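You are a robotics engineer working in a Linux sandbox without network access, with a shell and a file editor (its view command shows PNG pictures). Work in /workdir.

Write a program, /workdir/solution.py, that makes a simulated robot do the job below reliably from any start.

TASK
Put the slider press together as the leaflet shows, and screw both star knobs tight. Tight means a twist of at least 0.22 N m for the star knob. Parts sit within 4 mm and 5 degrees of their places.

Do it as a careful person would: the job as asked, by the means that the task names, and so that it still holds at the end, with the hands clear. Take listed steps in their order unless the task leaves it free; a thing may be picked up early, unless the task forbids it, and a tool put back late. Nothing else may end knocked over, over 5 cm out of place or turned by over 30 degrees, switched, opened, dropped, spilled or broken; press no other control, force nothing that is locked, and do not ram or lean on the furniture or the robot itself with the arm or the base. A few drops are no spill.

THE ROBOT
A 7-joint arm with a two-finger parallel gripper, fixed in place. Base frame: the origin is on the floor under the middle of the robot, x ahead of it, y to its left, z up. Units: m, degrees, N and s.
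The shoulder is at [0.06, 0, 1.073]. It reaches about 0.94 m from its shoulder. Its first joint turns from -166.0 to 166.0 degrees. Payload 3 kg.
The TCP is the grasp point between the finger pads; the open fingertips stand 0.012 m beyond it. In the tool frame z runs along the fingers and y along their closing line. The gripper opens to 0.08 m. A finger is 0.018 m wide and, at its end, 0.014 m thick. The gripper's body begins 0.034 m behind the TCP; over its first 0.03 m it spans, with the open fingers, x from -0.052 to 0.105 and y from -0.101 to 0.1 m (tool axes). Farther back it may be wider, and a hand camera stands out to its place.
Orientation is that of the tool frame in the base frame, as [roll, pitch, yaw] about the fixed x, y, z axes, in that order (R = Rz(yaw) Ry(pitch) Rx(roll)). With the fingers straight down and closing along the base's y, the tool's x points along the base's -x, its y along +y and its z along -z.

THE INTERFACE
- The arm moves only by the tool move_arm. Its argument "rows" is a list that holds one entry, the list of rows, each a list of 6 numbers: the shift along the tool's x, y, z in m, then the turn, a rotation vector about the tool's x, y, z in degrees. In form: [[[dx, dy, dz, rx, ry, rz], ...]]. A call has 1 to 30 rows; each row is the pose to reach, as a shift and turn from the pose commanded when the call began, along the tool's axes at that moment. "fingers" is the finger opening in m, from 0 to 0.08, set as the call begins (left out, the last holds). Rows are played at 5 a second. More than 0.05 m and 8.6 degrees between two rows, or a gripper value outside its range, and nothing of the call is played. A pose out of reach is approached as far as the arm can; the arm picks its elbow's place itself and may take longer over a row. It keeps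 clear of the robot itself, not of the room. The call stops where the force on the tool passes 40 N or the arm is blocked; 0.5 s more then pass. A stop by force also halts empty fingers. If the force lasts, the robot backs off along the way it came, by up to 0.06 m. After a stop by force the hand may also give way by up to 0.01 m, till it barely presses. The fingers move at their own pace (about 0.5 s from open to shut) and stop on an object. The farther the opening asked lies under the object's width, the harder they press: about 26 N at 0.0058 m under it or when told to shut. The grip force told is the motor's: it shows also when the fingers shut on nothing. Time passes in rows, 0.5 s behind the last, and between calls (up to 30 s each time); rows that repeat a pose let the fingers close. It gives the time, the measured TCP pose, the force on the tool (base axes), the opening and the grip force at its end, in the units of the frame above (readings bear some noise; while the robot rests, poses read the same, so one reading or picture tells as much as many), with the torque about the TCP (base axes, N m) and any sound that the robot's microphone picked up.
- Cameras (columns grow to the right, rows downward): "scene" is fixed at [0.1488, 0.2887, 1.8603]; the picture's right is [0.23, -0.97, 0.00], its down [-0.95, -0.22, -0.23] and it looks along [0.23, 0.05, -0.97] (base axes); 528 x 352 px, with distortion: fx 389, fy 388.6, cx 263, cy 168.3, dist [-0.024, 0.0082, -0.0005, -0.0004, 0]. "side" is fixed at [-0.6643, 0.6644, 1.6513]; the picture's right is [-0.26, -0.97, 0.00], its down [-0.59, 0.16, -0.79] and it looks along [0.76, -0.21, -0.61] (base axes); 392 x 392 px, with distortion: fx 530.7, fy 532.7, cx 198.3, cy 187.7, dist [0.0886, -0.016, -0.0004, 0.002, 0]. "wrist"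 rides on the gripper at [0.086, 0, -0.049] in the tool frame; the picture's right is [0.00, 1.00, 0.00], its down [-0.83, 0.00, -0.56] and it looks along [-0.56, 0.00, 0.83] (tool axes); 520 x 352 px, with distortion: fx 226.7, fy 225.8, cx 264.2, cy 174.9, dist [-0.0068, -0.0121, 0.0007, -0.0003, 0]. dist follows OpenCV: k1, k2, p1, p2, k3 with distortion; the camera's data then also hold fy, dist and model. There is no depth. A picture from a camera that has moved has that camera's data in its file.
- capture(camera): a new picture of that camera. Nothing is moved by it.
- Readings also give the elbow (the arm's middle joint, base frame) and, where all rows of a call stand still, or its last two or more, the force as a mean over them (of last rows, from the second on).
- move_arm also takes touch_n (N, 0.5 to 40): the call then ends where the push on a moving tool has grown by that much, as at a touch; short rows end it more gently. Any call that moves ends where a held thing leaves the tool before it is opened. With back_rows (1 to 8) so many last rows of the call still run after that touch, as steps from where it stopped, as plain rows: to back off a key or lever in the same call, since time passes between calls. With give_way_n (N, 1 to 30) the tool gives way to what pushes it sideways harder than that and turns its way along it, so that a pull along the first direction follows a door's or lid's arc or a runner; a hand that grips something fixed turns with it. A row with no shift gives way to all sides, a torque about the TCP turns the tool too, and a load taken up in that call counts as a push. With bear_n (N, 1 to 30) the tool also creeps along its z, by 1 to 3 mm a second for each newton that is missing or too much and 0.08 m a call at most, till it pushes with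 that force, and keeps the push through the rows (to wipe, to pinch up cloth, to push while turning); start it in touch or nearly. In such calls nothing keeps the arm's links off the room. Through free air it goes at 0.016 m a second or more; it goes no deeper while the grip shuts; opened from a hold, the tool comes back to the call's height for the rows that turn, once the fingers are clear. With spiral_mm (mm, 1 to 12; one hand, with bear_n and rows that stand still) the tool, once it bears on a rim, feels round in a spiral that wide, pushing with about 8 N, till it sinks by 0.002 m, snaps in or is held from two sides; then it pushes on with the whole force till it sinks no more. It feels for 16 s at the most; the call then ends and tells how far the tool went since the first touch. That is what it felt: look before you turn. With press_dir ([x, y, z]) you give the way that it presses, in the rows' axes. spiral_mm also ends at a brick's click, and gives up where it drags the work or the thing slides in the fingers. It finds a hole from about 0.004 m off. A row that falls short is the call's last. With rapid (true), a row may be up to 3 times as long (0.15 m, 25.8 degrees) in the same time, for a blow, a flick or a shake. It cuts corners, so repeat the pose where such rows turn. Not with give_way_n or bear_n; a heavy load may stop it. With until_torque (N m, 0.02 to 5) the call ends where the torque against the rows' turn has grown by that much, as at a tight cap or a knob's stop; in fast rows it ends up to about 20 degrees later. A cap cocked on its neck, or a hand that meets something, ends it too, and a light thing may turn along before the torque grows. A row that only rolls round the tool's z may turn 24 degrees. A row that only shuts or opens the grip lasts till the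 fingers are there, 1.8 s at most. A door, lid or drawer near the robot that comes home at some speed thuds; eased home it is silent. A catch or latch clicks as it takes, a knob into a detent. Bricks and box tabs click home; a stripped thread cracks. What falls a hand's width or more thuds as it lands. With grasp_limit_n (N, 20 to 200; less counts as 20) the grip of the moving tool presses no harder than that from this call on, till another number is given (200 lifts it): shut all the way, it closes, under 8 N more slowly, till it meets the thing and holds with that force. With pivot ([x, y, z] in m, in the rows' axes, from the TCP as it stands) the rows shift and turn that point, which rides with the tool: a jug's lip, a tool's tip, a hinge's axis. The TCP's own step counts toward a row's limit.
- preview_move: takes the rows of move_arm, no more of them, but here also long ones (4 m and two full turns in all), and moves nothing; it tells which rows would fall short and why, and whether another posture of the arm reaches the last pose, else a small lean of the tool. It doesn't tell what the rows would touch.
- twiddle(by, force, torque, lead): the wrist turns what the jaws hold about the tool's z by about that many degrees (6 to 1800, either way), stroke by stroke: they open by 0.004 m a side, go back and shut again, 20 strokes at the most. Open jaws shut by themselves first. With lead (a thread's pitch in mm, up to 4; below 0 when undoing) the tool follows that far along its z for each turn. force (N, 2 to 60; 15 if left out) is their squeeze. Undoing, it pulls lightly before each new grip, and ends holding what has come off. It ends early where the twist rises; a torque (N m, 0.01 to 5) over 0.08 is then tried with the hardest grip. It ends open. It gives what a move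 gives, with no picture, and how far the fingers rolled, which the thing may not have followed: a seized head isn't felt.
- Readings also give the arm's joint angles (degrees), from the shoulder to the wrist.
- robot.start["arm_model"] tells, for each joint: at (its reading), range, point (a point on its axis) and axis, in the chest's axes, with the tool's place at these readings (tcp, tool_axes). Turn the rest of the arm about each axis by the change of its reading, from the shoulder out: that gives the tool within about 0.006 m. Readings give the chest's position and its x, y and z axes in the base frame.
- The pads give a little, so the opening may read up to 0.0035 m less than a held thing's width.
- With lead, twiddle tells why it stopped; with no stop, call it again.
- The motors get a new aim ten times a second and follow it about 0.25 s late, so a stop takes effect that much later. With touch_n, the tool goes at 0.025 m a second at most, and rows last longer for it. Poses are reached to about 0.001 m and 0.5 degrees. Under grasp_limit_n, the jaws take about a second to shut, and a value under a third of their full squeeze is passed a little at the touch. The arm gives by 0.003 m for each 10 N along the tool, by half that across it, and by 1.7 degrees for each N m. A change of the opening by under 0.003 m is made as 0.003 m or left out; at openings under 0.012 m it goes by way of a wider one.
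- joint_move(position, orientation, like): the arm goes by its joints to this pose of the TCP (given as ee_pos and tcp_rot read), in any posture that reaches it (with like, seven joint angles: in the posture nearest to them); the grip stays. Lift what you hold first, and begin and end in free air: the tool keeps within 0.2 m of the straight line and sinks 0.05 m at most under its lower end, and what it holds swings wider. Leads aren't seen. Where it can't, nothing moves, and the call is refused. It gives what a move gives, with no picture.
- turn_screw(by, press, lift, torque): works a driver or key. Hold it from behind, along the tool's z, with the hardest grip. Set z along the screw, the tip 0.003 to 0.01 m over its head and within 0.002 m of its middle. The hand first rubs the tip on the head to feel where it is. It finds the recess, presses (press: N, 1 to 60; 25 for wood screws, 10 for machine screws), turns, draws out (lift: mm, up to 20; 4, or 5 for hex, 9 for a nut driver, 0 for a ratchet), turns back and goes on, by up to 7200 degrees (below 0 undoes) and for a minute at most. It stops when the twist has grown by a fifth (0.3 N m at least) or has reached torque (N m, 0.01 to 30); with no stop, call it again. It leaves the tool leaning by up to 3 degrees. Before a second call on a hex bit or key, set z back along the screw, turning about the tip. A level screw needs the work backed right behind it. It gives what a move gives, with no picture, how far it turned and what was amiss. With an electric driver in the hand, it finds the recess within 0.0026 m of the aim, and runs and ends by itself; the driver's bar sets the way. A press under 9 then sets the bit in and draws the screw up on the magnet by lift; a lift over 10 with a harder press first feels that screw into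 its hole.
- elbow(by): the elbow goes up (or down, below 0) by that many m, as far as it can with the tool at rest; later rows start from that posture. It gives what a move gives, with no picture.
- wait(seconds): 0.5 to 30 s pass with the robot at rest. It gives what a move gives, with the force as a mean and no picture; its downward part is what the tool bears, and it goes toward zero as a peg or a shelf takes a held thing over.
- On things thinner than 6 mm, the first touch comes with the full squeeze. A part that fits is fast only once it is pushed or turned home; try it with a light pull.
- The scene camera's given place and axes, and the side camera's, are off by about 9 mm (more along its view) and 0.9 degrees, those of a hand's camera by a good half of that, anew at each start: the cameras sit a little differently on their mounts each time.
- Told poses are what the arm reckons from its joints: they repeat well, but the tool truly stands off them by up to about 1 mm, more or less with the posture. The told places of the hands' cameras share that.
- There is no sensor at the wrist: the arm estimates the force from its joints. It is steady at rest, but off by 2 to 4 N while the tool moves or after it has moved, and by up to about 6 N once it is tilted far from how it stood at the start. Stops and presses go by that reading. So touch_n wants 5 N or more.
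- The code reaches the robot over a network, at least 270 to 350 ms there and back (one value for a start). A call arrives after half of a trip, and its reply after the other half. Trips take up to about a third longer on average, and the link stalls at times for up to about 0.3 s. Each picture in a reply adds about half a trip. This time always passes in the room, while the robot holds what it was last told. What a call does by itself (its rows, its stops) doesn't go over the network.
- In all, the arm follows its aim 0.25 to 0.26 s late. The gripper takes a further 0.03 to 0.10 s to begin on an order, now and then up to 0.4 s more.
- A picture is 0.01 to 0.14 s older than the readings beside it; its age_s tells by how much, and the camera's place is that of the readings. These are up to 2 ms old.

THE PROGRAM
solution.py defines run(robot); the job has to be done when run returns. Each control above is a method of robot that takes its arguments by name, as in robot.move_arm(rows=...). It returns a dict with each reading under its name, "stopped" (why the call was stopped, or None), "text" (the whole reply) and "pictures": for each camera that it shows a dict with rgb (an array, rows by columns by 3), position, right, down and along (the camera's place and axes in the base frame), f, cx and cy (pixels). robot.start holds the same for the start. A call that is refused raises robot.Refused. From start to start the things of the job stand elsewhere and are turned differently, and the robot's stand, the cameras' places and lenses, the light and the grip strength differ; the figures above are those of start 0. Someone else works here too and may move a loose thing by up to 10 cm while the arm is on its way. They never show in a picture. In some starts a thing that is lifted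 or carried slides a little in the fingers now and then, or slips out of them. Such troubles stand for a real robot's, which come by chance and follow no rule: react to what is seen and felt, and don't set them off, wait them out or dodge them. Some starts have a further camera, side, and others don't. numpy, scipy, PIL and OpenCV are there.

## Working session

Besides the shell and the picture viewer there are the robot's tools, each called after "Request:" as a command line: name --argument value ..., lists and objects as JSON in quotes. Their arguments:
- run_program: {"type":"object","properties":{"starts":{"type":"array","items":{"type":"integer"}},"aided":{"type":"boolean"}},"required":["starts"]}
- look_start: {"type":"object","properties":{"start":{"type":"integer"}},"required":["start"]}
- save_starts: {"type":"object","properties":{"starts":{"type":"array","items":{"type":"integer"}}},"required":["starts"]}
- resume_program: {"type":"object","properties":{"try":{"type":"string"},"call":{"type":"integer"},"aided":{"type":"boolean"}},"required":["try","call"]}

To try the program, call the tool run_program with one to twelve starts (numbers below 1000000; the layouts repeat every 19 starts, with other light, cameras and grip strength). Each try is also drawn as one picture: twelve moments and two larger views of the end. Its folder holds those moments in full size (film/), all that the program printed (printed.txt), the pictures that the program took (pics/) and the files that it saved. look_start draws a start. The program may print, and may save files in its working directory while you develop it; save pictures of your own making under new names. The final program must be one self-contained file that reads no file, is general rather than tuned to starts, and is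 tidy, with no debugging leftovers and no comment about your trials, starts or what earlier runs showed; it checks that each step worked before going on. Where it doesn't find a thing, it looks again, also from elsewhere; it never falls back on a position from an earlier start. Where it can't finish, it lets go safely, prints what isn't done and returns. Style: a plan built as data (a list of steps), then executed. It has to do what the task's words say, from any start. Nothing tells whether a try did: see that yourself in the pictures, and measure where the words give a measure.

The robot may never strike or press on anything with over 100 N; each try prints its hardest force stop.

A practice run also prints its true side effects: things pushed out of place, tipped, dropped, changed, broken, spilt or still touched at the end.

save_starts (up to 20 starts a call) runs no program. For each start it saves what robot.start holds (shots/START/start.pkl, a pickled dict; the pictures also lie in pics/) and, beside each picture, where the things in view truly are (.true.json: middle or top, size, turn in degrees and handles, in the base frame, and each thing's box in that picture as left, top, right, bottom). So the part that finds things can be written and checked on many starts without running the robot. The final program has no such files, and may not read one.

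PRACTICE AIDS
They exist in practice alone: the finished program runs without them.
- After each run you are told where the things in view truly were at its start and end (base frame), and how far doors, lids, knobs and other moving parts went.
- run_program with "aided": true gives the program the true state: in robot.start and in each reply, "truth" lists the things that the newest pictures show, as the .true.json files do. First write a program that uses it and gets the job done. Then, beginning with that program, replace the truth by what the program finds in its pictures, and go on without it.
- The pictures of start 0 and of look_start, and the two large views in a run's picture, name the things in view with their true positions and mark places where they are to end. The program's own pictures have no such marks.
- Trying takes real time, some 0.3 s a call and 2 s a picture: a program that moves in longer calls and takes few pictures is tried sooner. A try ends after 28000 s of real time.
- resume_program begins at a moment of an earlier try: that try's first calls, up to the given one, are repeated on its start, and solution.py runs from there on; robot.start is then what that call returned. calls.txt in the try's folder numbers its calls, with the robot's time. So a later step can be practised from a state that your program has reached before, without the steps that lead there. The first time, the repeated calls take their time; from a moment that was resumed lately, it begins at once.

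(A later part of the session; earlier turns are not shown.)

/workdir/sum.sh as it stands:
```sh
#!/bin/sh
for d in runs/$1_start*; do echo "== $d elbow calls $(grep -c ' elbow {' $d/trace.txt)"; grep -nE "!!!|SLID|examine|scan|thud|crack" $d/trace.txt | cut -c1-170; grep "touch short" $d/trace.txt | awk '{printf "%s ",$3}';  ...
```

```bash
cd /workdir; ./sum.sh 030 2>&1 | cut -c1-200 | head -150
```

```text
== runs/030_start39 elbow calls 2
112:!!! TROUBLE the fingers shut to 0 mm, not on the floor disc
138:!!! DROP floor disc [288.1, 552.8, 886.0]
139:#105 t261 seat/insert/travel move_arm {'rows': '4:[0.0, 0.0, 0.0, 0.0, 0.0, 0.0]', 'fingers': 0.054799999999999995} -> [286.7, 553.9, 885.9] [179.6, 0.0, -87.1] F[0.4
141:!!! TROUBLE the held thing left the tool
161:   examine floor disc True d [-1.0, -1.2, 6.8] at [273.0, 553.9, 752.6] ev 0.84 truth-est [-1.0, 0.1, 0.4] tilt 15/13.7
171:!!! TROUBLE there is no room to seat the floor disc as it is held
200:   examine floor disc True d [0.1, 0.4, 0.0] at [128.5, 678.8, 749.8] ev 0.81 truth-est [-0.5, 0.2, 0.2] tilt 0/0.0
239:!!! DROP ring [415.9, 450.8, 899.3]
240:#184 t448 seat/insert/travel move_arm {'rows': '4:[0.0, 0.0, 0.0, 0.0, 0.0, 0.0]', 'fingers': 0.0641} -> [414.8, 451.7, 899.3] [-179.8, 0.0, -84.5] F[-0.8, 2.0, -0.1]
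242:!!! TROUBLE the held thing left the tool
262:   scan ring 89 27s [([411.0, 457.0, 784.0], 13)]
270:   examine ring True d [-0.3, -0.2, 0.6] at [410.9, 457.0, 784.2] ev 0.83 truth-est [-1.9, -0.0, -1.2] tilt 13/14.6
469:!!! DROP punch [382.3, 480.8, 906.3]
472:!!! TROUBLE the held thing left the tool
492:   examine punch False d [-0.5, -2.6, 0.0] at [202.7, 1013.3, 774.5] ev 0.25 truth-est [230.3, -506.3, 29.5] tilt 0/0.0
500:   scan punch 89 303s [([337.0, 419.0, 772.0], 159), ([410.0, 459.0, 774.0], 112), ([458.0, 546.0, 756.0], 113), ([420.0, 496.0, 801.0], 56)]
508:   examine punch False d [3.5, 7.4, 77.5] at [340.6, 426.3, 849.5] ev 0.02 truth-est [9.4, -10.3, -45.5] tilt 0/0.0
516:   examine punch True d [-0.3, 0.0, -0.2] at [410.1, 458.6, 773.8] ev 0.62 truth-est [-2.1, 0.4, 0.2] tilt 110/111.5
524:!!! TROUBLE the fingers shut to 11 mm, not on the punch
545:   examine punch True d [0.0, 0.3, -0.4] at [413.4, 460.9, 773.4] ev 0.67 truth-est [-1.4, 0.1, -0.4] tilt 110/111.0
554:!!! TROUBLE there is no room to seat the punch as it is held
581:   scan punch 89 323s [([151.0, 683.0, 760.0], 111), ([96.0, 668.0, 778.0], 71)]
589:   examine punch True d [-0.4, -0.2, -0.2] at [150.8, 682.8, 759.9] ev 0.69 truth-est [-1.8, 0.2, 0.1] tilt 110/111.3
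602:!!! TROUBLE there is no room to seat the punch as it is held
629:   examine punch True d [-0.1, -0.9, 0.0] at [130.4, 676.7, 778.5] ev 0.73 truth-est [-1.4, 0.3, -0.5] tilt 0/0.0
693:!!! DROP sleeve [652.9, 293.9, 924.9]
694:#522 t1312 seat/insert/travel move_arm {'rows': '4:[0.0, 0.0, 0.0, 0.0, 0.0, 0.0]', 'fingers': 0.0258} -> [652.5, 293.9, 924.4] [-179.9, 0.4, -129.5] F[-1.4, 1.1, -0.
696:!!! TROUBLE the held thing left the tool
717:   examine sleeve False d [-4.6, -5.3, 10.0] at [661.1, 287.4, 785.0] ev 0.18 truth-est [-9.1, 6.6, 0.0] tilt 0/0.0
725:   scan sleeve 89 4s [([653.0, 294.0, 785.0], 1)]
733:   examine sleeve True d [-0.3, -0.1, 0.2] at [653.1, 293.4, 785.0] ev 0.78 truth-est [-1.1, 0.6, 0.0] tilt 0/0.0
770:!!! DROP pressure plate [677.4, 316.1, 877.8]
773:!!! TROUBLE the held thing left the tool
794:   examine pressure plate True d [-0.5, -0.5, 0.0] at [678.7, 316.5, 766.5] ev 0.81 truth-est [-0.7, 0.5, 0.5] tilt 0/0.0
833:!!! DROP star knob [410.1, 337.4, 888.6]
834:#630 t1560 seat/insert/travel move_arm {'rows': '4:[0.0, 0.0, 0.0, 0.0, 0.0, 0.0]', 'fingers': 0.04} -> [409.8, 337.9, 888.9] [179.9, 0.0, -105.3] F[1.4, -0.7, -0.7] 
836:!!! TROUBLE the held thing left the tool
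856:   scan star knob 89 3s []
878:   scan star knob 703 18s [([517.0, 130.0, 778.0], 151)]
885:   examine star knob False d [2.4, -5.1, -12.5] at [519.8, 125.1, 765.2] ev 0.42 
931:!!! TROUBLE no star knob is in sight
950:   scan star knob 89 7s [([395.0, 355.0, 862.0], 179)]
958:   examine star knob True d [-0.7, -2.6, -2.5] at [394.1, 352.4, 860.0] ev 0.47 
967:!!! TROUBLE there is no room to seat the star knob as it is held
970:!!! TROUBLE stopped in row 1: the held thing left the tool; the commanded pose is now the measured one
991:   scan star knob 89 4s [([396.0, 355.0, 862.0], 179)]
999:   examine star knob False d [0.3, -0.5, -10.4] at [395.8, 354.3, 852.0] ev 0.42 
1022:   scan star knob 702 16s []
1024:!!! TROUBLE no star knob is in sight
1043:   scan star knob 89 1s []
1066:   scan star knob 703 16s []
1068:!!! TROUBLE no star knob is in sight
1087:   scan star knob 89 1s []
1109:   scan star knob 703 16s []
1111:!!! TROUBLE no star knob is in sight
1130:   scan star knob 89 1s []
1152:   scan star knob 704 17s []
1154:!!! TROUBLE no star knob is in sight
1173:   scan star knob 89 1s []
1196:   scan star knob 703 17s []
1198:!!! TROUBLE no star knob is in sight
1218:   scan star knob 89 1s []
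1241:   scan star knob 701 16s []
1243:!!! TROUBLE no star knob is in sight
1262:   scan star knob 89 1s []
1284:   scan star knob 702 16s []
1286:!!! TROUBLE no star knob is in sight
1305:   scan star knob 89 1s []
1327:   scan star knob 703 16s []
1329:!!! TROUBLE no star knob is in sight
1348:   scan star knob 89 1s []
1371:   scan star knob 701 16s []
1373:!!! TROUBLE no star knob is in sight
-0.2 -0.2 -0.3 -1.5 0.2 0.9 -0.1 0.1 0.1 0.3 0.0 -0.6 -2.5 -0.8 0.0 -0.1 0.2 0.6 8.0 -1.0 
1060: |900: |209:the |1:the tw|1:the tw|
== runs/030_start40 elbow calls 6
32:#29 t91 seat/insert/travel/rise move_arm {'rows': '5:[-0.2, 0.4, -121.0, -0.0, -0.0, 0.0]'} -> [161.7, 583.8, 878.9] [179.7, -0.1, -79.9] F[-0.8, -0.4, -1.0] T[0.14, 0
33:!!! TROUBLE stopped in row 5: the held thing left the tool; the commanded pose is now the measured one
53:   examine floor disc True d [-0.1, -0.3, 0.0] at [160.8, 584.6, 749.8] ev 0.81 truth-est [1.2, -0.6, 0.2] tilt 0/0.0
62:   examine punch True d [0.4, -0.3, 0.0] at [651.3, -36.9, 774.5] ev 0.57 truth-est [-0.3, -0.1, -0.5] tilt 0/0.0
74:#65 t186 seat/insert/travel move_arm {'rows': '3:[-28.7, -81.3, 0.0, 0.2, 0.2, 22.8]'} -> [403.0, 322.8, 879.8] [179.9, 0.0, 168.7] F[-1.8, 2.0, -0.7] T[-0.27, -0.1, -
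75:!!! TROUBLE stopped in row 3: the held thing left the tool; the commanded pose is now the measured one
96:   examine punch True d [-2.3, 1.5, 0.0] at [651.4, -36.9, 774.5] ev 0.54 truth-est [-0.4, -0.1, -0.5] tilt 0/0.0
103:   scan floor disc 89 49s [([386.0, 360.0, 763.0], 2)]
111:   examine floor disc True d [-0.2, -0.1, 0.4] at [385.5, 359.6, 763.8] ev 0.87 truth-est [-0.5, 0.4, 0.2] tilt 0/0.0
150:!!! DROP floor disc [321.7, 373.3, 879.1]
151:#125 t361 seat/insert/travel move_arm {'rows': '4:[0.0, 0.0, 0.0, 0.0, 0.0, 0.0]', 'fingers': 0.0557} -> [321.2, 374.0, 878.8] [179.8, -0.3, -112.3] F[-0.5, 1.7, -0.4
153:!!! TROUBLE the held thing left the tool
173:   scan floor disc 89 86s [([321.0, 373.0, 764.0], 1), ([412.0, 306.0, 769.0], 14), ([323.0, 263.0, 741.0], 86)]
181:   examine floor disc True d [0.4, -0.1, -0.0] at [320.9, 373.4, 763.8] ev 0.85 truth-est [0.1, -0.4, 0.2] tilt 0/0.0
302:!!! DROP ring [279.6, 388.8, 900.2]
303:#234 t628 seat/insert/travel move_arm {'rows': '4:[0.0, 0.0, 0.0, 0.0, 0.0, 0.0]', 'fingers': 0.0631} -> [279.0, 389.5, 899.9] [180.0, 0.3, -105.9] F[-1.2, 1.1, -0.3]
305:!!! TROUBLE the held thing left the tool
325:   examine ring True d [0.2, -0.0, 0.0] at [232.9, 408.2, 759.0] ev 0.84 truth-est [-0.9, -0.2, 0.0] tilt 0/0.0
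470:!!! DROP punch [573.2, 238.1, 907.8]
473:!!! TROUBLE the held thing left the tool
493:   examine punch True d [-0.1, -0.1, 0.0] at [517.9, 216.9, 778.5] ev 0.77 truth-est [-0.9, 0.1, -0.5] tilt 0/0.0
500:   examine punch False d [2.8, -3.3, 0.0] at [205.5, 891.7, 774.5] ev 0.34 truth-est [125.5, -553.7, 29.5] tilt 0/0.0
508:   scan punch 89 120s [([658.0, 266.0, 770.0], 112), ([608.0, 243.0, 792.0], 69)]
517:   examine punch True d [0.0, 0.0, 0.1] at [657.9, 266.0, 769.9] ev 0.59 truth-est [-0.9, 0.0, 0.1] tilt 110/111.5
527:!!! TROUBLE there is no room to seat the punch as it is held
554:   examine punch False d [2.7, -2.8, 0.0] at [205.1, 891.7, 774.5] ev 0.33 truth-est [-76.1, -282.7, -14.5] tilt 110/0.0
562:   scan punch 89 369s [([128.0, 609.0, 759.0], 110), ([144.0, 555.0, 779.0], 69)]
570:   examine punch True d [0.5, -0.0, 0.8] at [128.8, 609.4, 760.2] ev 0.65 truth-est [0.2, -0.4, -0.2] tilt 110/111.3
607:!!! TROUBLE there is no room to seat the punch as it is held
636:   examine punch True d [-0.2, -0.7, 0.0] at [205.4, 624.9, 778.5] ev 0.79 truth-est [0.6, 0.1, -0.5] tilt 0/0.0
674:!!! DROP sleeve [431.5, 189.9, 927.5]
675:#512 t1313 seat/insert/travel move_arm {'rows': '4:[0.0, 0.0, 0.0, 0.0, 0.0, 0.0]', 'fingers': 0.025400000000000002} -> [431.3, 189.4, 927.1] [179.9, 0.2, -133.8] F[0
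677:!!! TROUBLE the held thing left the tool
697:   scan sleeve 89 14s [([345.0, 156.0, 749.0], 91)]
705:   examine sleeve True d [-0.6, -1.8, 0.9] at [344.1, 154.5, 750.1] ev 0.67 truth-est [-0.1, -0.5, -0.1] tilt 90/90.3
778:!!! DROP pressure plate [677.2, 244.8, 877.3]
781:!!! TROUBLE the held thing left the tool
803:   examine pressure plate True d [0.1, 0.2, 0.0] at [678.0, 246.3, 766.5] ev 0.86 truth-est [-1.0, -0.3, 0.5] tilt 0/0.0
881:!!! TROUBLE stopped in row 4: the held thing left the tool; the commanded pose is now the measured one
903:   examine star knob True d [6.4, -1.1, 0.0] at [536.4, 210.5, 755.0] ev 0.82 
913:!!! TROUBLE there is no room to seat the star knob as it is held
942:   scan star knob 89 5s [([178.0, 512.0, 762.0], 89)]
950:   examine star knob True d [-0.1, -0.2, 0.2] at [177.6, 511.7, 762.5] ev 0.73 
-0.1 -0.1 -0.0 -0.1 0.4 -0.3 -0.2 -0.5 0.0 0.0 1.5 -0.2 -0.2 0.1 26.0 0.5 11.9 0.1 0.9 -0.0 2.6 0.5 
1020: |900: |235:the |1:the tw|1:the tw|1050: |900: |209:the |2:the tw|1:the tw|
== runs/030_start48 elbow calls 2
34:!!! DROP floor disc [484.0, 493.8, 880.2]
35:#31 t89 seat/insert/travel move_arm {'rows': '4:[0.0, 0.0, 0.0, 0.0, 0.0, 0.0]', 'fingers': 0.055799999999999995} -> [483.4, 493.3, 880.0] [-179.9, 0.0, -110.7] F[-1.6
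37:!!! TROUBLE the held thing left the tool
59:   examine floor disc True d [-3.4, -0.5, 7.8] at [486.2, 492.9, 753.6] ev 0.87 truth-est [-0.2, -0.9, -0.6] tilt 17/15.8
150:!!! TROUBLE there is no room to seat the floor disc as it is held
177:   examine floor disc True d [-0.2, 0.6, 0.0] at [331.8, 596.6, 749.8] ev 0.81 truth-est [-0.8, -0.6, 0.2] tilt 0/0.0
297:!!! DROP ring [429.4, 481.8, 899.4]
298:#218 t475 seat/insert/travel move_arm {'rows': '4:[0.0, 0.0, 0.0, 0.0, 0.0, 0.0]', 'fingers': 0.064} -> [428.8, 480.5, 898.7] [179.7, 0.4, -100.7] F[0.8, -1.2, -0.7] 
300:!!! TROUBLE the held thing left the tool
320:   scan ring 89 19s [([328.0, 583.0, 774.0], 90)]
328:   examine ring True d [-0.1, -0.2, 0.3] at [328.3, 582.7, 774.3] ev 0.90 truth-est [-1.3, -0.7, -0.3] tilt 90/89.9
355:!!! TROUBLE the ring is not seen to sit in its place
375:   examine ring True d [-0.5, -0.0, 0.5] at [488.3, 347.8, 777.5] ev 0.85 truth-est [-1.3, -0.8, -0.5] tilt 180/0.0
466:!!! DROP punch [551.8, 313.4, 906.8]
469:!!! TROUBLE the held thing left the tool
489:   examine punch False d [2.5, -1.5, 0.0] at [382.6, 856.8, 774.5] ev 0.33 truth-est [176.4, -461.8, 29.5] tilt 0/0.0
497:   scan punch 89 273s [([584.0, 360.0, 773.0], 112), ([571.0, 436.0, 751.0], 118), ([478.0, 358.0, 799.0], 52), ([534.0, 330.0, 793.0], 74)]
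506:   examine punch True d [0.5, -0.8, 0.5] at [584.7, 359.1, 773.9] ev 0.69 truth-est [-1.7, -0.1, -0.9] tilt 110/111.5
514:!!! TROUBLE the fingers shut to 11 mm, not on the punch
538:!!! TROUBLE the fingers shut to 11 mm, not on the punch
560:!!! TROUBLE the fingers shut to 11 mm, not on the punch
582:!!! TROUBLE the fingers shut to 11 mm, not on the punch
604:!!! TROUBLE the fingers shut to 11 mm, not on the punch
625:   examine punch False d [2.2, -1.1, 0.0] at [382.7, 856.9, 774.5] ev 0.33 truth-est [176.3, -461.9, 29.5] tilt 0/0.0
633:   scan punch 89 346s [([485.0, 362.0, 805.0], 47), ([604.0, 345.0, 754.0], 122), ([547.0, 387.0, 799.0], 38), ([519.0, 268.0, 773.0], 157)]
641:   examine punch False d [-1.7, -6.6, 25.9] at [483.0, 355.3, 830.5] ev 0.10 truth-est [76.0, 39.7, -26.5] tilt 0/0.0
649:   examine punch False d [-5.5, 0.7, -0.6] at [598.1, 345.9, 753.0] ev 0.42 truth-est [-10.1, 12.1, 29.0] tilt 92/128.9
```

```bash
cd /workdir; cat tr.sh; sed -n '505,516p;640,800p' runs/030_start48/trace.txt | grep -vE "look_at|capture" | cut -c1-260
```

```text
#!/bin/sh
# tr.sh run from to : compact trace
awk -v a=$2 -v b=$3 '/^#/{n=substr($1,2)+0} n>=a&&n<=b' runs/$1/trace.txt | sed -e "s/move_arm //; s/{'rows': //; s/\.0\([],]\)/\1/g; s/, /,/g; s/\/go\/move//; s/ T\[[^]]*\]//; s/the commanded pose is now the measured one//; s/look\/look capture/LOOK/" | cut -c1-${4:-210}
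   examine punch True d [0.5, -0.8, 0.5] at [584.7, 359.1, 773.9] ev 0.69 truth-est [-1.7, -0.1, -0.9] tilt 110/111.5
   choose n=1860 5.1s punch at [558.0, 341.0, 787.0] lean 112 tool [10.4, 7.2, 22.2] roll 90 tilt 0 w9/23 room 8.5 reach 188 effort 26.1
#378 t897 seat/fetch/travel move_arm {'rows': '3:[-31.7, 18.7, 10.5, 0.1, 0.1, 19.7]', 'fingers': 0.023} -> [567.9, 347.9, 879.3] [-179.8, 0.1, -55.4] F[1.2, 0.5, -1.8] T[-0.09, -0.02, -0.11] w23.4 g0 j[26.0, 26.0, 9.0, 113.0, -6.0, 41.0, -86.0]  
   confirm punch True d [-0.14, -0.1, 0.0] yaw 0.53 at [558.2, 340.7, 786.6] ev 0.77 truth-est [-1.4, -0.2, -0.9] tilt 110/111.5
#380 t900 seat/fetch move_arm {'rows': '5:[0.1, 0.7, 40.8, -0.2, 0.1, -0.1]', 'touch_n': 12} -> [566.7, 347.4, 838.2] [-179.9, 0.1, -55.3] F[1.7, 0.5, -2.1] T[-0.01, 0.11, 0.0] w23.4 g0 j[27.0, 31.0, 7.0, 113.0, -6.0, 37.0, -86.0]  
#381 t902 seat/fetch move_arm {'rows': '6:[0.3, -0.7, 29.7, -0.1, 0.1, 0.0]', 'touch_n': 12} -> [567.9, 347.5, 808.1] [179.7, -0.3, -55.3] F[0.9, 1.4, 0.0] T[-0.27, 0.09, 0.11] w23.4 g0 j[28.0, 34.0, 7.0, 112.0, -7.0, 34.0, -86.0]  
#382 t904 seat/fetch/grip move_arm {'rows': '3:[0.0, 0.0, 0.0, 0.0, 0.0, 0.0]', 'fingers': 0.0} -> [566.2, 346.2, 810.0] [179.2, -0.2, -55.2] F[-3.4, -3.4, 4.8] T[-0.15, 0.26, -0.01] w11.2 g31 j[28.0, 34.0, 7.0, 112.0, -7.0, 35.0, -86.0]  
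!!! TROUBLE the fingers shut to 11 mm, not on the punch
#383 t906 free_hand/let_go/grip move_arm {'rows': '3:[0.0, 0.0, 0.0, 0.0, 0.0, 0.0]', 'fingers': 0.020200000000000003} -> [564.1, 344.7, 810.5] [178.5, -0.2, -55.2] F[1.7, 0.3, -1.8] T[0.01, 0.13, -0.1] w20.6 g0 j[28.0, 34.0, 7.0, 112.0, -7.0, 36.0, -86.0]  
   examine punch False d [-1.7, -6.6, 25.9] at [483.0, 355.3, 830.5] ev 0.10 truth-est [76.0, 39.7, -26.5] tilt 0/0.0
   examine punch False d [-5.5, 0.7, -0.6] at [598.1, 345.9, 753.0] ev 0.42 truth-est [-10.1, 12.1, 29.0] tilt 92/128.9
   examine punch False d [-0.7, 3.5, -2.2] at [546.8, 390.2, 797.0] ev 0.38 truth-est [12.2, 4.8, 7.0] tilt 0/32.3
   examine punch False d [1.5, 1.2, -5.7] at [520.3, 269.0, 766.9] ev 0.29 truth-est [14.7, 4.0, 37.1] tilt 0/156.9
   examine punch False d [1.7, -0.6, 0.0] at [383.1, 857.8, 774.5] ev 0.31 truth-est [175.9, -462.8, 29.5] tilt 0/0.0
   examine punch False d [1.8, -1.6, 0.0] at [382.9, 857.2, 774.5] ev 0.32 truth-est [176.1, -462.2, 29.5] tilt 0/0.0
   scan punch 698 1167s [([591.0, 353.0, 757.0], 102), ([590.0, 357.0, 781.0], 94), ([567.0, 409.0, 762.0], 90), ([244.0, 858.0, 780.0], 54)]
   examine punch False d [1.0, -5.2, 2.3] at [591.6, 347.6, 759.3] ev 0.28 truth-est [-3.6, 10.4, 22.7] tilt 92/108.6
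   examine punch True d [-0.8, 1.0, 1.5] at [589.6, 358.4, 782.9] ev 0.69 truth-est [-1.6, -0.4, -0.9] tilt 92/93.4
   choose n=1860 6.7s punch at [560.0, 340.0, 785.0] lean 93 tool [5.0, 3.1, 25.2] roll 87 tilt 0 w9/23 room 9.7 reach 193 effort 26.1
#564 t1482 seat/fetch/travel move_arm {'rows': '3:[-38.8, 26.4, 17.8, -0.0, 0.4, 22.4]', 'fingers': 0.023} -> [563.9, 342.5, 879.7] [-179.8, -0.1, -58.6] F[1.0, -0.7, -2.3] T[0.07, 0.13, -0.02] w22.6 g0 j[7.0, 28.0, 29.0, 114.0, -20.0, 42.0, -74.0]  
   confirm punch True d [-0.91, -0.06, 0.0] yaw 0.06 at [559.4, 340.3, 784.9] ev 0.75 truth-est [-0.7, -0.4, -0.9] tilt 92/93.4
#566 t1484 seat/fetch move_arm {'rows': '4:[-0.6, 0.5, 39.8, -0.2, -0.1, -0.3]', 'touch_n': 12} -> [563.2, 343.1, 840.0] [-179.8, 0.0, -58.4] F[0.1, 2.0, -1.8] T[-0.31, -0.08, 0.05] w22.6 g0 j[8.0, 33.0, 26.0, 114.0, -23.0, 39.0, -72.0]  
#567 t1487 seat/fetch move_arm {'rows': '7:[0.4, 0.2, 30.1, -0.2, -0.0, -0.1]', 'touch_n': 12} -> [563.2, 343.0, 810.0] [179.8, 0.3, -57.9] F[1.8, 0.9, -1.4] T[-0.19, 0.16, -0.07] w22.6 g0 j[9.0, 36.0, 25.0, 113.0, -25.0, 36.0, -72.0]  
#568 t1488 seat/fetch/grip move_arm {'rows': '3:[0.0, 0.0, 0.0, 0.0, 0.0, 0.0]', 'fingers': 0.0} -> [563.2, 342.8, 810.2] [179.5, -0.1, -58.0] F[2.3, 0.8, -0.8] T[-0.32, 0.11, -0.17] w9.6 g32 j[10.0, 36.0, 25.0, 112.0, -25.0, 37.0, -72.0]  
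   choose n=36 0.0s None
!!! TROUBLE there is no room to seat the punch as it is held
   choose n=0 0.0s None
#569 t1490 free_hand/travel/rise move_arm {'rows': '4:[0.2, 0.9, -106.1, 0.0, 0.0, 0.0]'} -> [562.9, 341.6, 916.0] [179.4, -0.1, -58.0] F[0.4, -0.3, -2.9] T[0.0, 0.11, 0.0] w9.6 g32 j[5.0, 25.0, 31.0, 113.0, -17.0, 47.0, -77.0]  
#570 t1491 free_hand/travel move_arm {'rows': '1:[-0.7, -1.0, -0.3, 0.6, -0.1, 0.3]'} -> [563.5, 344.1, 916.4] [-179.8, 0.0, -58.4] F[0.1, 0.6, -3.3] T[-0.05, -0.13, 0.02] w9.6 g32 j[5.0, 25.0, 31.0, 113.0, -17.0, 46.0, -76.0]  
#571 t1493 free_hand/travel move_arm {'rows': '3:[1.1, 1.1, 66.5, -0.2, -0.0, -0.1]'} -> [563.2, 342.5, 849.8] [-179.7, 0.0, -58.4] F[1.3, -0.6, -2.7] T[-0.04, -0.05, -0.11] w9.6 g32 j[8.0, 32.0, 27.0, 114.0, -22.0, 39.0, -73.0]  
#572 t1497 free_hand/touch_down/touch_down move_arm {'rows': '19:[-0.1, 0.0, 46.9, -0.3, -0.0, -0.1]', 'touch_n': 8} -> [563.2, 342.8, 810.1] [179.8, 0.3, -58.4] F[-1.1, 0.3, -1.4] T[-0.21, -0.15, -0.06] w9.6 g32 j[9.0, 36.0, 25.0, 113.0, -24.0, 36.0, -71.0] s
   touch short 0.2 lateral before [-0.1, -0.2] after [-0.1, 0.1]
#573 t1499 free_hand/let_go/grip move_arm {'rows': '3:[0.0, 0.0, 0.0, 0.0, 0.0, 0.0]', 'fingers': 0.0186} -> [563.1, 342.8, 810.1] [179.8, 0.3, -58.5] F[-0.7, 0.7, -1.8] T[-0.21, -0.15, -0.07] w18.6 g0 j[9.0, 36.0, 25.0, 113.0, -24.0, 36.0, -71.0]  
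   examine punch False d [1.9, -2.3, 0.0] at [382.6, 856.6, 774.5] ev 0.31 truth-est [176.4, -461.6, 29.5] tilt 0/0.0
   scan punch 89 325s [([589.0, 359.0, 783.0], 93), ([481.0, 362.0, 803.0], 51), ([488.0, 310.0, 778.0], 75), ([569.0, 447.0, 756.0], 111)]
   examine punch True d [0.2, -0.2, 0.4] at [589.6, 358.4, 783.0] ev 0.70 truth-est [-1.6, -0.4, -0.0] tilt 91/92.9
   choose n=1860 8.3s punch at [560.0, 340.0, 785.0] lean 93 tool [4.8, 3.0, 25.2] roll 87 tilt 0 w9/23 room 9.7 reach 194 effort 26.1
#607 t1620 seat/fetch/travel move_arm {'rows': '3:[-37.3, 26.6, 19.3, 0.2, -0.1, 22.4]', 'fingers': 0.023} -> [563.6, 343.6, 879.5] [-179.8, -0.1, -58.4] F[0.2, 0.1, -0.1] T[-0.02, 0.01, -0.04] w23.4 g0 j[9.0, 28.0, 26.0, 114.0, -18.0, 42.0, -76.0]  
   confirm punch True d [-0.73, 0.04, 0.0] yaw 0.15 at [559.6, 340.4, 784.8] ev 0.75 truth-est [-0.9, -0.6, -0.0] tilt 91/92.9
#609 t1623 seat/fetch move_arm {'rows': '4:[0.3, 0.6, 39.7, -0.2, -0.1, -0.1]', 'touch_n': 12} -> [563.7, 342.4, 839.3] [-179.9, -0.1, -58.4] F[0.7, 1.0, -0.8] T[-0.15, 0.06, -0.01] w23.4 g0 j[11.0, 32.0, 24.0, 114.0, -21.0, 38.0, -74.0]  
#610 t1625 seat/fetch move_arm {'rows': '6:[-0.8, -0.0, 29.5, -0.1, -0.1, -0.1]', 'touch_n': 12} -> [563.2, 343.0, 810.2] [179.8, 0.2, -58.4] F[-0.9, 0.8, -1.0] T[-0.11, -0.15, -0.05] w23.4 g0 j[12.0, 36.0, 23.0, 113.0, -22.0, 36.0, -73.0]  
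#611 t1627 seat/fetch/grip move_arm {'rows': '3:[0.0, 0.0, 0.0, 0.0, 0.0, 0.0]', 'fingers': 0.0} -> [563.0, 343.0, 810.3] [179.7, 0.2, -58.4] F[-1.3, 0.8, -1.0] T[-0.13, -0.15, -0.04] w9.6 g32 j[12.0, 36.0, 23.0, 113.0, -22.0, 36.0, -73.0]  
   choose n=36 0.0s None
!!! TROUBLE there is no room to seat the punch as it is held
   choose n=0 0.0s None
#612 t1629 free_hand/travel/rise move_arm {'rows': '4:[-0.4, 0.6, -106.2, 0.0, 0.0, 0.0]'} -> [562.9, 342.9, 916.2] [179.7, 0.2, -58.4] F[1.1, 0.1, -2.0] T[0.03, 0.18, 0.07] w9.6 g32 j[8.0, 24.0, 28.0, 113.0, -15.0, 46.0, -77.0]  
#613 t1630 free_hand/travel move_arm {'rows': '1:[0.1, -0.5, -0.3, 0.3, 0.2, -0.1]'} -> [563.0, 342.9, 916.7] [-179.9, -0.1, -58.4] F[0.5, 0.3, -2.2] T[-0.1, 0.05, 0.02] w9.6 g32 j[8.0, 24.0, 28.0, 114.0, -15.0, 46.0, -77.0]  
#614 t1631 free_hand/travel move_arm {'rows': '3:[-0.0, -0.3, 66.9, -0.1, -0.1, -0.1]'} -> [563.8, 344.2, 849.7] [-179.9, -0.1, -58.4] F[0.8, -0.8, -2.2] T[0.04, 0.15, -0.18] w9.6 g32 j[10.0, 31.0, 25.0, 114.0, -20.0, 39.0, -74.0]  
#615 t1636 free_hand/touch_down/touch_down move_arm {'rows': '19:[0.7, 1.0, 46.9, -0.1, -0.1, -0.1]', 'touch_n': 8} -> [562.7, 343.1, 810.3] [180.0, -0.1, -58.0] F[-0.1, -0.9, 1.1] T[-0.07, 0.09, -0.07] w9.6 g32 j[12.0, 36.0, 23.0, 113.0, -23.0, 36.0, -73.0] s
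   touch short 0.5 lateral before [0.4, 1.2] after [-0.7, 0.1]
#616 t1637 free_hand/let_go/grip move_arm {'rows': '3:[0.0, 0.0, 0.0, 0.0, 0.0, 0.0]', 'fingers': 0.0186} -> [563.9, 343.2, 810.3] [180.0, -0.1, -58.0] F[0.7, -0.7, 0.6] T[0.01, 0.05, -0.05] w18.6 g0 j[12.0, 36.0, 23.0, 113.0, -23.0, 36.0, -73.0]  
```

```bash
cd /workdir; sed -n '828,836p;876,1000p' runs/030_start39/trace.txt | grep -vE "look_at" | cut -c1-240; ls -la runs/030_start39 runs/030_start48 runs/030_start40 | head -50
```

```text
#626 t1552 seat/fetch move_arm {'rows': '6:[0.5, 0.1, 29.9, 0.1, -0.1, -0.3]', 'touch_n': 12} -> [469.1, 237.5, 762.0] [-179.8, 0.3, -69.8] F[-1.8, -0.3, -0.7] T[0.26, -0.23, 0.37] w48.8 g0 j[15.0, 27.0, 12.0, 140.0, -20.0, 15.0, -66.0]  
#627 t1554 seat/fetch/grip move_arm {'rows': '3:[0.0, 0.0, 0.0, 0.0, 0.0, 0.0]', 'fingers': 0.0} -> [469.1, 237.4, 762.1] [-179.8, 0.3, -69.9] F[-2.0, -0.4, -0.7] T[0.27, -0.24, 0.37] w35.0 g33 j[15.0, 27.0, 12.0, 140.0, -20.0, 15.0, -66.0]
   choose n=36 0.0s star knob at [396.0, 355.0, 838.0] lean 0 tool [-0.2, -0.4, 17.9] roll 21 tilt 0 w35/44 room 13.7 reach 320 effort 0.0
#628 t1556 seat/insert/travel/rise move_arm {'rows': '5:[-0.6, -0.4, -121.0, 0.0, 0.0, -0.0]'} -> [469.2, 236.8, 883.0] [-179.8, 0.4, -69.9] F[0.3, 0.9, -1.2] T[0.04, -0.02, 0.09] w35.0 g33 j[6.0, 7.0, 23.0, 143.0, -5.0, 30.0, -77.0]  
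#629 t1558 seat/insert/travel move_arm {'rows': '5:[-114.6, 21.0, -5.2, 0.2, 0.2, 35.6]'} -> [409.6, 338.1, 888.8] [-180.0, 0.0, -105.4] F[1.7, -0.6, -0.9] T[0.25, 0.02, 0.34] w35.0 g33 j[18.0, 8.0, 25.0, 140.0, -6.0, 33.0, -26.0]  
!!! DROP star knob [410.1, 337.4, 888.6]
#630 t1560 seat/insert/travel move_arm {'rows': '4:[0.0, 0.0, 0.0, 0.0, 0.0, 0.0]', 'fingers': 0.04} -> [409.8, 337.9, 888.9] [179.9, 0.0, -105.3] F[1.4, -0.7, -0.7] T[0.23, -0.04, 0.3] w40.3 g0 j[18.0, 8.0, 25.0, 140.0, -6.0, 33.0, -26.0] 
#631 t1562 seat/insert/travel move_arm {'rows': '4:[0.0, 0.0, 0.0, 0.0, 0.0, 0.0]', 'fingers': 0.0} -> [409.8, 337.9, 888.9] [179.9, 0.0, -105.3] F[1.4, -0.7, -0.7] T[0.23, -0.04, 0.3] w0.0 g25 j[18.0, 8.0, 25.0, 140.0, -6.0, 33.0, -26.0]  
!!! TROUBLE the held thing left the tool
   scan star knob 703 18s [([517.0, 130.0, 778.0], 151)]
   examine star knob False d [2.4, -5.1, -12.5] at [519.8, 125.1, 765.2] ev 0.42 
   choose n=6696 0.8s star knob at [520.0, 126.0, 744.0] lean 0 tool [0.0, 0.0, 18.0] roll -55 tilt 0 w35/49 room 7.1 reach 317 effort -3.8
#678 t1688 seat/fetch/travel move_arm {'rows': '15:[-14.9, 0.5, 12.5, -0.4, 0.2, 118.6]', 'fingers': 0.049} -> [523.5, 121.2, 882.0] [-179.9, 0.2, -173.0] F[-0.3, 0.3, 0.0] T[0.14, -0.24, 0.29] w48.5 g0 j[31.0, 8.0, -16.0, 142.0, 4.0, 31.0,
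#679 t1690 seat/fetch/travel move_arm {'rows': '6:[3.5, 5.4, 5.0, -0.0, 0.2, 47.0]', 'fingers': 0.049} -> [519.4, 126.5, 876.5] [179.8, -0.2, 140.0] F[0.1, 0.4, 0.7] T[0.19, -0.15, 0.46] w48.5 g0 j[39.0, 9.0, -23.0, 142.0, 7.0, 30.0, 50.0] 
#680 t1692 seat/fetch/travel move_arm {'rows': '2:[-0.4, -0.4, 44.7, 0.2, -0.2, -0.0]'} -> [518.9, 125.2, 831.9] [-179.7, 0.0, 140.2] F[-1.7, 1.8, 1.1] T[-0.11, -0.2, 0.24] w48.5 g0 j[37.0, 16.0, -20.0, 142.0, 13.0, 24.0, 46.0]  
#681 seat/fetch/look/look capture
   confirm star knob True d [0.3, -0.35, 0.0] yaw -1.03 at [520.5, 125.2, 744.0] ev 0.78 
#682 t1696 seat/fetch move_arm {'rows': '5:[-0.3, 1.2, 40.1, -0.3, 0.0, 0.2]', 'touch_n': 12} -> [519.1, 126.5, 792.1] [179.9, -0.2, 139.8] F[-1.2, 0.7, 1.1] T[0.09, -0.07, 0.16] w48.5 g0 j[34.0, 22.0, -16.0, 140.0, 18.0, 19.0, 42.0]  
#683 t1698 seat/fetch move_arm {'rows': '7:[-1.1, -0.1, 30.3, 0.1, -0.2, -0.2]', 'touch_n': 12} -> [520.0, 125.9, 761.8] [179.9, -0.2, 139.9] F[-0.6, 1.0, 0.6] T[0.17, -0.2, 0.36] w48.5 g0 j[31.0, 27.0, -12.0, 139.0, 22.0, 16.0, 40.0]  
#684 t1699 seat/fetch/grip move_arm {'rows': '3:[0.0, 0.0, 0.0, 0.0, 0.0, 0.0]', 'fingers': 0.0} -> [520.1, 125.6, 762.2] [-179.9, 0.2, 139.9] F[-1.0, 1.8, 0.3] T[-0.04, -0.07, 0.17] w35.0 g33 j[32.0, 27.0, -13.0, 139.0, 21.0, 16.0, 40.0]  
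   choose n=36 0.0s star knob at [396.0, 357.0, 838.0] lean 0 tool [-0.1, 0.4, 18.4] roll 48 tilt 0 w35/44 room 13.8 reach 318 effort 0.0
#685 t1702 seat/insert/travel/rise move_arm {'rows': '5:[-0.4, -0.2, -121.0, -0.0, -0.0, -0.0]'} -> [519.1, 125.8, 882.5] [-179.8, 0.2, 139.9] F[-1.5, 0.2, 0.3] T[0.39, -0.15, 0.3] w35.0 g33 j[40.0, 8.0, -24.0, 142.0, 6.0, 31.0, 52.0]  
#686 t1705 seat/insert/travel move_arm {'rows': '15:[213.0, 93.1, -7.9, -0.5, -0.3, -118.9]'} -> [416.5, 334.4, 890.5] [-179.9, 0.6, -101.2] F[-0.8, 0.0, -0.1] T[0.19, -0.2, 0.32] w35.0 g33 j[43.0, 7.0, -0.0, 140.0, 0.0, 32.0, -36.0]  
#687 t1707 seat/insert/travel move_arm {'rows': '2:[-18.8, 25.7, 0.5, -0.1, 0.4, -15.8]'} -> [395.0, 357.7, 889.4] [-180.0, -0.1, -85.5] F[0.4, 0.7, -0.7] T[0.2, -0.15, 0.19] w35.0 g33 j[44.0, 8.0, 3.0, 139.0, -1.0, 33.0, -47.0]  
#688 seat/insert/check_hold/look/look capture
   hold star knob was [0.5, 0.0, 18.4] d [0.0, 0.0, -0.8] rot [0.0, 0.0, 0.0] ev 0.55  
   confirm base True d [-0.12, 0.04, 0.0] yaw 0.10 at [391.9, 460.3, 740.0] ev 0.67 truth-est [-0.9, -0.3, -0.5] tilt 0/0.0
#689 t1709 seat/insert move_arm {'rows': '1:[-0.2, -0.0, 6.2, 0.1, -0.3, -0.2]', 'touch_n': 14} -> [395.0, 357.3, 883.1] [-179.8, 0.4, -85.1] F[1.0, 1.0, -0.1] T[-0.08, -0.12, 0.29] w35.0 g34 j[44.0, 9.0, 3.0, 140.0, -0.0, 31.0, -48.0]  
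#690 seat/insert/check_hold/look/look capture
   hold star knob was [0.5, -0.0, 18.4] d [-0.0, -0.0, -1.3] rot [0.0, 0.0, 0.0] ev 0.62  
#691 t1711 seat/insert move_arm {'rows': '2:[-0.6, -0.2, 6.9, -0.1, 0.2, 0.2]', 'touch_n': 12} -> [395.5, 358.5, 876.6] [180.0, -0.1, -85.2] F[1.2, 0.6, 0.1] T[0.15, 0.18, 0.29] w35.0 g33 j[48.0, 10.0, -1.0, 139.0, 0.0, 31.0, -48.0]  
#692 t1712 seat/insert move_arm {'rows': '2:[0.5, 0.4, 7.4, 0.1, -0.3, 0.1]', 'touch_n': 8} -> [394.8, 357.3, 869.3] [-179.8, 0.4, -85.7] F[-1.1, 1.1, 0.0] T[0.19, -0.17, 0.29] w35.0 g33 j[48.0, 10.0, -1.0, 140.0, 1.0, 29.0, -48.0]  
#693 t1714 seat/insert/press_home/touch_down/touch_down move_arm {'rows': '9:[-0.5, -0.3, 20.1, -0.1, 0.2, -0.4]', 'touch_n': 8} -> [395.4, 357.3, 864.2] [-179.8, 0.4, -85.1] F[-1.2, 1.4, 0.9] T[0.09, 0.0, 0.26] w35.0 g34 j[48.0, 11.0, -1.0
   touch short 8.0 lateral before [-0.3, -0.7] after [0.3, -0.7]
#694 t1716 seat/insert/press_home/touch_down/touch_down move_arm {'rows': '11:[0.1, 0.1, 15.0, 0.0, 0.0, -0.0]', 'touch_n': 12} -> [395.0, 357.0, 855.2] [-179.8, 0.4, -85.1] F[-0.1, -0.2, 1.2] T[0.04, -0.04, 0.25] w34.3 g31 j[48.0, 12.0, -1
   touch short -1.0 lateral before [0.0, 0.0] after [-0.4, -0.3]
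#695 t1718 seat/insert/let_go/grip move_arm {'rows': '3:[0.0, 0.0, 0.0, 0.0, 0.0, 0.0]', 'fingers': 0.0433} -> [394.9, 357.8, 855.2] [-179.8, 0.4, -85.1] F[-0.7, 0.5, 0.4] T[-0.02, -0.18, 0.18] w43.6 g0 j[48.0, 13.0, -1.0, 140.0, 1.0, 27.0,
#696 t1719 seat/insert/look_back/rise move_arm {'rows': '3:[-0.5, -0.2, -70.0, 0.0, 0.0, 0.0]'} -> [394.1, 358.1, 925.1] [-179.8, 0.5, -85.1] F[-0.1, 0.3, -0.9] T[0.23, -0.09, 0.07] w43.6 g0 j[47.0, 3.0, -0.0, 139.0, 0.0, 37.0, -48.0]  
#697 seat/insert/look_back/look/look capture
   confirm base True d [-0.09, 0.15, 0.0] yaw -0.13 at [392.0, 460.5, 740.0] ev 0.76 truth-est [-1.0, -0.5, -0.5] tilt 0/0.0
   confirm star knob True d [-0.35, -1.22, 0.0] yaw 7.25 at [395.6, 355.7, 838.0] ev 0.86 
#698 t1722 screw/travel move_arm {'rows': '4:[0.4, -0.8, -0.8, -0.1, 0.5, 28.1]', 'fingers': 0.054} -> [395.7, 357.6, 925.4] [-179.9, -0.4, -113.4] F[-2.4, 1.7, -0.8] T[0.08, -0.17, 0.27] w54.5 g0 j[48.0, 3.0, -1.0, 138.0, -0.0, 39.0, -20.0
#699 screw/look/look capture
   confirm base True d [0.39, -0.88, 0.0] yaw -0.11 at [392.4, 459.6, 740.0] ev 0.80 truth-est [-1.4, 0.4, -0.5] tilt 0/0.0
#700 t1726 screw move_arm {'rows': '5:[0.7, 0.3, 44.6, -0.1, -0.4, -0.2]', 'touch_n': 12} -> [395.1, 356.8, 881.4] [180.0, 0.1, -113.2] F[-0.6, 2.3, 0.8] T[-0.13, -0.15, 0.28] w54.5 g0 j[47.0, 9.0, -0.0, 140.0, 0.0, 31.0, -20.0]  
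#701 t1728 screw move_arm {'rows': '6:[0.1, -0.1, 25.6, 0.0, 0.1, 0.0]', 'touch_n': 12} -> [394.9, 357.3, 855.5] [180.0, 0.1, -113.2] F[-0.1, 0.5, 0.1] T[0.06, -0.09, 0.3] w54.5 g0 j[47.0, 13.0, -0.0, 140.0, 0.0, 28.0, -20.0]  
#702 t1793 screw twiddle {'by': 1800, 'lead': 1.25, 'torque': 0.3, 'force': 30} -> [394.2, 355.5, 853.4] [179.3, -0.5, 85.8] F[-1.0, 0.4, -1.1] T[0.11, -0.2, 0.25] w52.5 g0 j[101.0, 21.0, -50.0, 139.0, 32.0, 30.0, 119.0]  {'fingers rolled':
#703 t1857 screw twiddle {'by': 1800, 'lead': 1.25, 'torque': 0.3, 'force': 30} -> [394.1, 355.0, 850.8] [179.1, -0.5, 85.4] F[-0.8, 0.7, 0.4] T[0.06, 0.11, 0.22] w52.5 g0 j[101.0, 21.0, -50.0, 139.0, 32.0, 30.0, 118.0]  {'fingers rolled': 
#704 t1891 screw twiddle {'by': 1800, 'lead': 1.25, 'torque': 0.3, 'force': 30} -> [393.9, 355.2, 849.8] [-179.3, 0.2, -75.3] F[-0.8, 1.5, -0.2] T[-0.07, -0.06, 0.14] w52.5 g0 j[54.0, 13.0, -6.0, 140.0, 3.0, 26.0, -60.0] the twist at the wr
#705 t1903 screw twiddle {'by': 1800, 'lead': 1.25, 'torque': 0.3, 'force': 30} -> [393.9, 355.5, 849.8] [-179.7, 0.1, -77.9] F[-0.4, 1.5, -0.6] T[0.06, 0.0, 0.12] w52.5 g0 j[53.0, 13.0, -6.0, 140.0, 3.0, 26.0, -57.0] the twist at the wrist
#706 t1914 screw twiddle {'by': 40, 'torque': 0.4, 'force': 30} -> [393.9, 356.1, 849.7] [-179.9, 0.1, -80.0] F[-0.8, 1.4, -0.8] T[0.08, -0.13, 0.22] w52.5 g0 j[52.0, 13.0, -5.0, 140.0, 3.0, 27.0, -55.0] the twist at the wrist rose to the t
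#707 t1916 screw/look_back/rise move_arm {'rows': '3:[-0.1, -0.1, -70.0, 0.0, -0.0, 0.0]'} -> [394.3, 355.4, 919.7] [-179.9, 0.2, -80.0] F[-1.6, 0.4, -0.3] T[-0.05, -0.06, 0.29] w52.5 g0 j[52.0, 4.0, -5.0, 139.0, 1.0, 37.0, -54.0]  
#708 screw/look_back/look/look capture
   confirm base True d [-1.04, 0.4, 0.0] yaw -0.03 at [391.4, 460.0, 740.0] ev 0.75 truth-est [-1.4, -1.0, -0.5] tilt 0/0.0
   confirm star knob True d [-1.21, -0.93, 0.0] yaw 22.17 at [394.6, 355.2, 830.0] ev 0.83 
   choose n=0 0.0s None
!!! TROUBLE no star knob is in sight
   scan star knob 89 7s [([395.0, 355.0, 862.0], 179)]
   examine star knob True d [-0.7, -2.6, -2.5] at [394.1, 352.4, 860.0] ev 0.47 
   choose n=1116 1.3s star knob at [393.0, 349.0, 870.0] lean 161 tool [1.8, 4.6, -5.2] roll 22 tilt 48 w35/49 room 6.1 reach 149 effort 13.7
#734 t1982 seat/fetch/travel move_arm {'rows': '18:[-25.8, 1.1, 43.9, -36.3, 37.9, 82.4]', 'fingers': 0.049} -> [393.6, 355.1, 935.4] [179.8, -47.7, -111.3] F[-2.9, 2.0, 0.0] T[0.02, -0.32, 0.6] w48.8 g0 j[66.0, 28.0, -16.0, 101.0, -7.0, 97
#735 seat/fetch/look/look capture
   confirm star knob True d [0.13, 2.04, 0.0] yaw -0.16 at [392.9, 351.1, 870.4] ev 0.65 
#736 t1985 seat/fetch move_arm {'rows': '5:[-30.8, 0.1, 26.0, 0.2, 0.3, 0.0]', 'touch_n': 12} -> [394.2, 356.3, 894.6] [179.8, -48.2, -111.2] F[-2.9, 1.5, 1.0] T[0.12, -0.2, 0.82] w48.8 g0 j[65.0, 33.0, -15.0, 101.0, -6.0, 93.0, -17.0]  
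#737 t1988 seat/fetch move_arm {'rows': '6:[-22.1, 0.2, 19.5, 0.1, -0.2, 0.1]', 'touch_n': 12} -> [394.2, 355.8, 865.8] [-179.4, -48.1, -111.8] F[-2.5, 0.8, 1.0] T[-0.08, -0.21, 0.6] w48.8 g0 j[65.0, 35.0, -14.0, 102.0, -6.0, 90.0, -16.0]  
#738 t1989 seat/fetch/grip move_arm {'rows': '3:[0.0, 0.0, 0.0, 0.0, 0.0, 0.0]', 'fingers': 0.0} -> [394.2, 355.9, 866.0] [-179.4, -48.1, -111.7] F[-2.4, 0.8, 1.0] T[-0.07, -0.21, 0.63] w33.7 g33 j[65.0, 35.0, -14.0, 102.0, -6.0, 90.0, -16.
   choose n=36 0.0s None
!!! TROUBLE there is no room to seat the star knob as it is held
   choose n=3312 7.9s star knob at [628.0, 265.0, 759.0] lean 90 tool [3.9, 3.9, 2.8] roll 20 tilt 23 w34/43 room 8.2 reach 222 effort 22.5
#739 t1998 free_hand/travel/rise move_arm {'rows': '1:[15.2, -0.1, -13.7, 0.0, 0.0, 0.0]'} -> [393.9, 355.7, 885.7] [-179.3, -47.7, -111.6] F[-2.4, 0.9, 0.2] T[-0.04, -0.15, 0.6] w0.0 g23 j[65.0, 33.0, -14.0, 102.0, -7.0, 91.0, -16.0] stopp
!!! TROUBLE stopped in row 1: the held thing left the tool; the commanded pose is now the measured one
#740 t2000 free_hand/let_go/grip move_arm {'rows': '3:[0.0, 0.0, 0.0, 0.0, 0.0, 0.0]', 'fingers': 0.009000000000000001} -> [393.9, 355.9, 885.9] [-179.3, -47.7, -111.6] F[-2.4, 1.0, 0.5] T[-0.02, -0.16, 0.61] w9.9 g0 j[65.0, 33.0, -14.0, 10
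   scan star knob 89 4s [([396.0, 355.0, 862.0], 179)]
   examine star knob False d [0.3, -0.5, -10.4] at [395.8, 354.3, 852.0] ev 0.42 
runs/030_start39:
total 222064
drwxr-xr-x  4 agent agent      4096 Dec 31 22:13 .
drwxr-xr-x 80 agent agent      4096 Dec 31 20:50 ..
-rw-r--r--  1 agent agent     23470 Jan  1  1970 calls.txt
drwxr-xr-x  2 agent agent      4096 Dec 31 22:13 film
-rw-r--r--  1 agent agent   1618190 Jan  1  1970 film.png
-rw-r--r--  1 agent agent 225378795 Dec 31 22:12 log.pkl
drwxr-xr-x  2 agent agent     36864 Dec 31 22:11 pics
-rw-r--r--  1 agent agent      1517 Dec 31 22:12 printed.txt
-rw-r--r--  1 agent agent     70323 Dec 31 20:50 solution.py
-rw-r--r--  1 agent agent    228485 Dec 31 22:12 trace.txt

runs/030_start40:
total 124496
drwxr-xr-x  4 agent agent      4096 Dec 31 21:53 .
drwxr-xr-x 80 agent agent      4096 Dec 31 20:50 ..
-rw-r--r--  1 agent agent     15777 Jan  1  1970 calls.txt
drwxr-xr-x  2 agent agent      4096 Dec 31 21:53 film
-rw-r--r--  1 agent agent   1508427 Jan  1  1970 film.png
-rw-r--r--  1 agent agent 125663180 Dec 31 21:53 log.pkl
drwxr-xr-x  2 agent agent     20480 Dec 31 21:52 pics
-rw-r--r--  1 agent agent       854 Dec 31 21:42 printed.txt
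-rw-r--r--  1 agent agent     70323 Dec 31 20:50 solution.py
-rw-r--r--  1 agent agent    173725 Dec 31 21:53 trace.txt

runs/030_start48:
total 147956
drwxr-xr-x  4 agent agent      4096 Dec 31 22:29 .
drwxr-xr-x 80 agent agent      4096 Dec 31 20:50 ..
-rw-r--r--  1 agent agent     16473 Jan  1  1970 calls.txt
drwxr-xr-x  2 agent agent      4096 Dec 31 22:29 film
-rw-r--r--  1 agent agent   1588962 Jan  1  1970 film.png
-rw-r--r--  1 agent agent 149606573 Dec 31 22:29 log.pkl
drwxr-xr-x  2 agent agent     20480 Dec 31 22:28 pics
-rw-r--r--  1 agent agent      1442 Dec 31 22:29 printed.txt
-rw-r--r--  1 agent agent     70323 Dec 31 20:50 solution.py
-rw-r--r--  1 agent agent    170926 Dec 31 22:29 trace.txt
```

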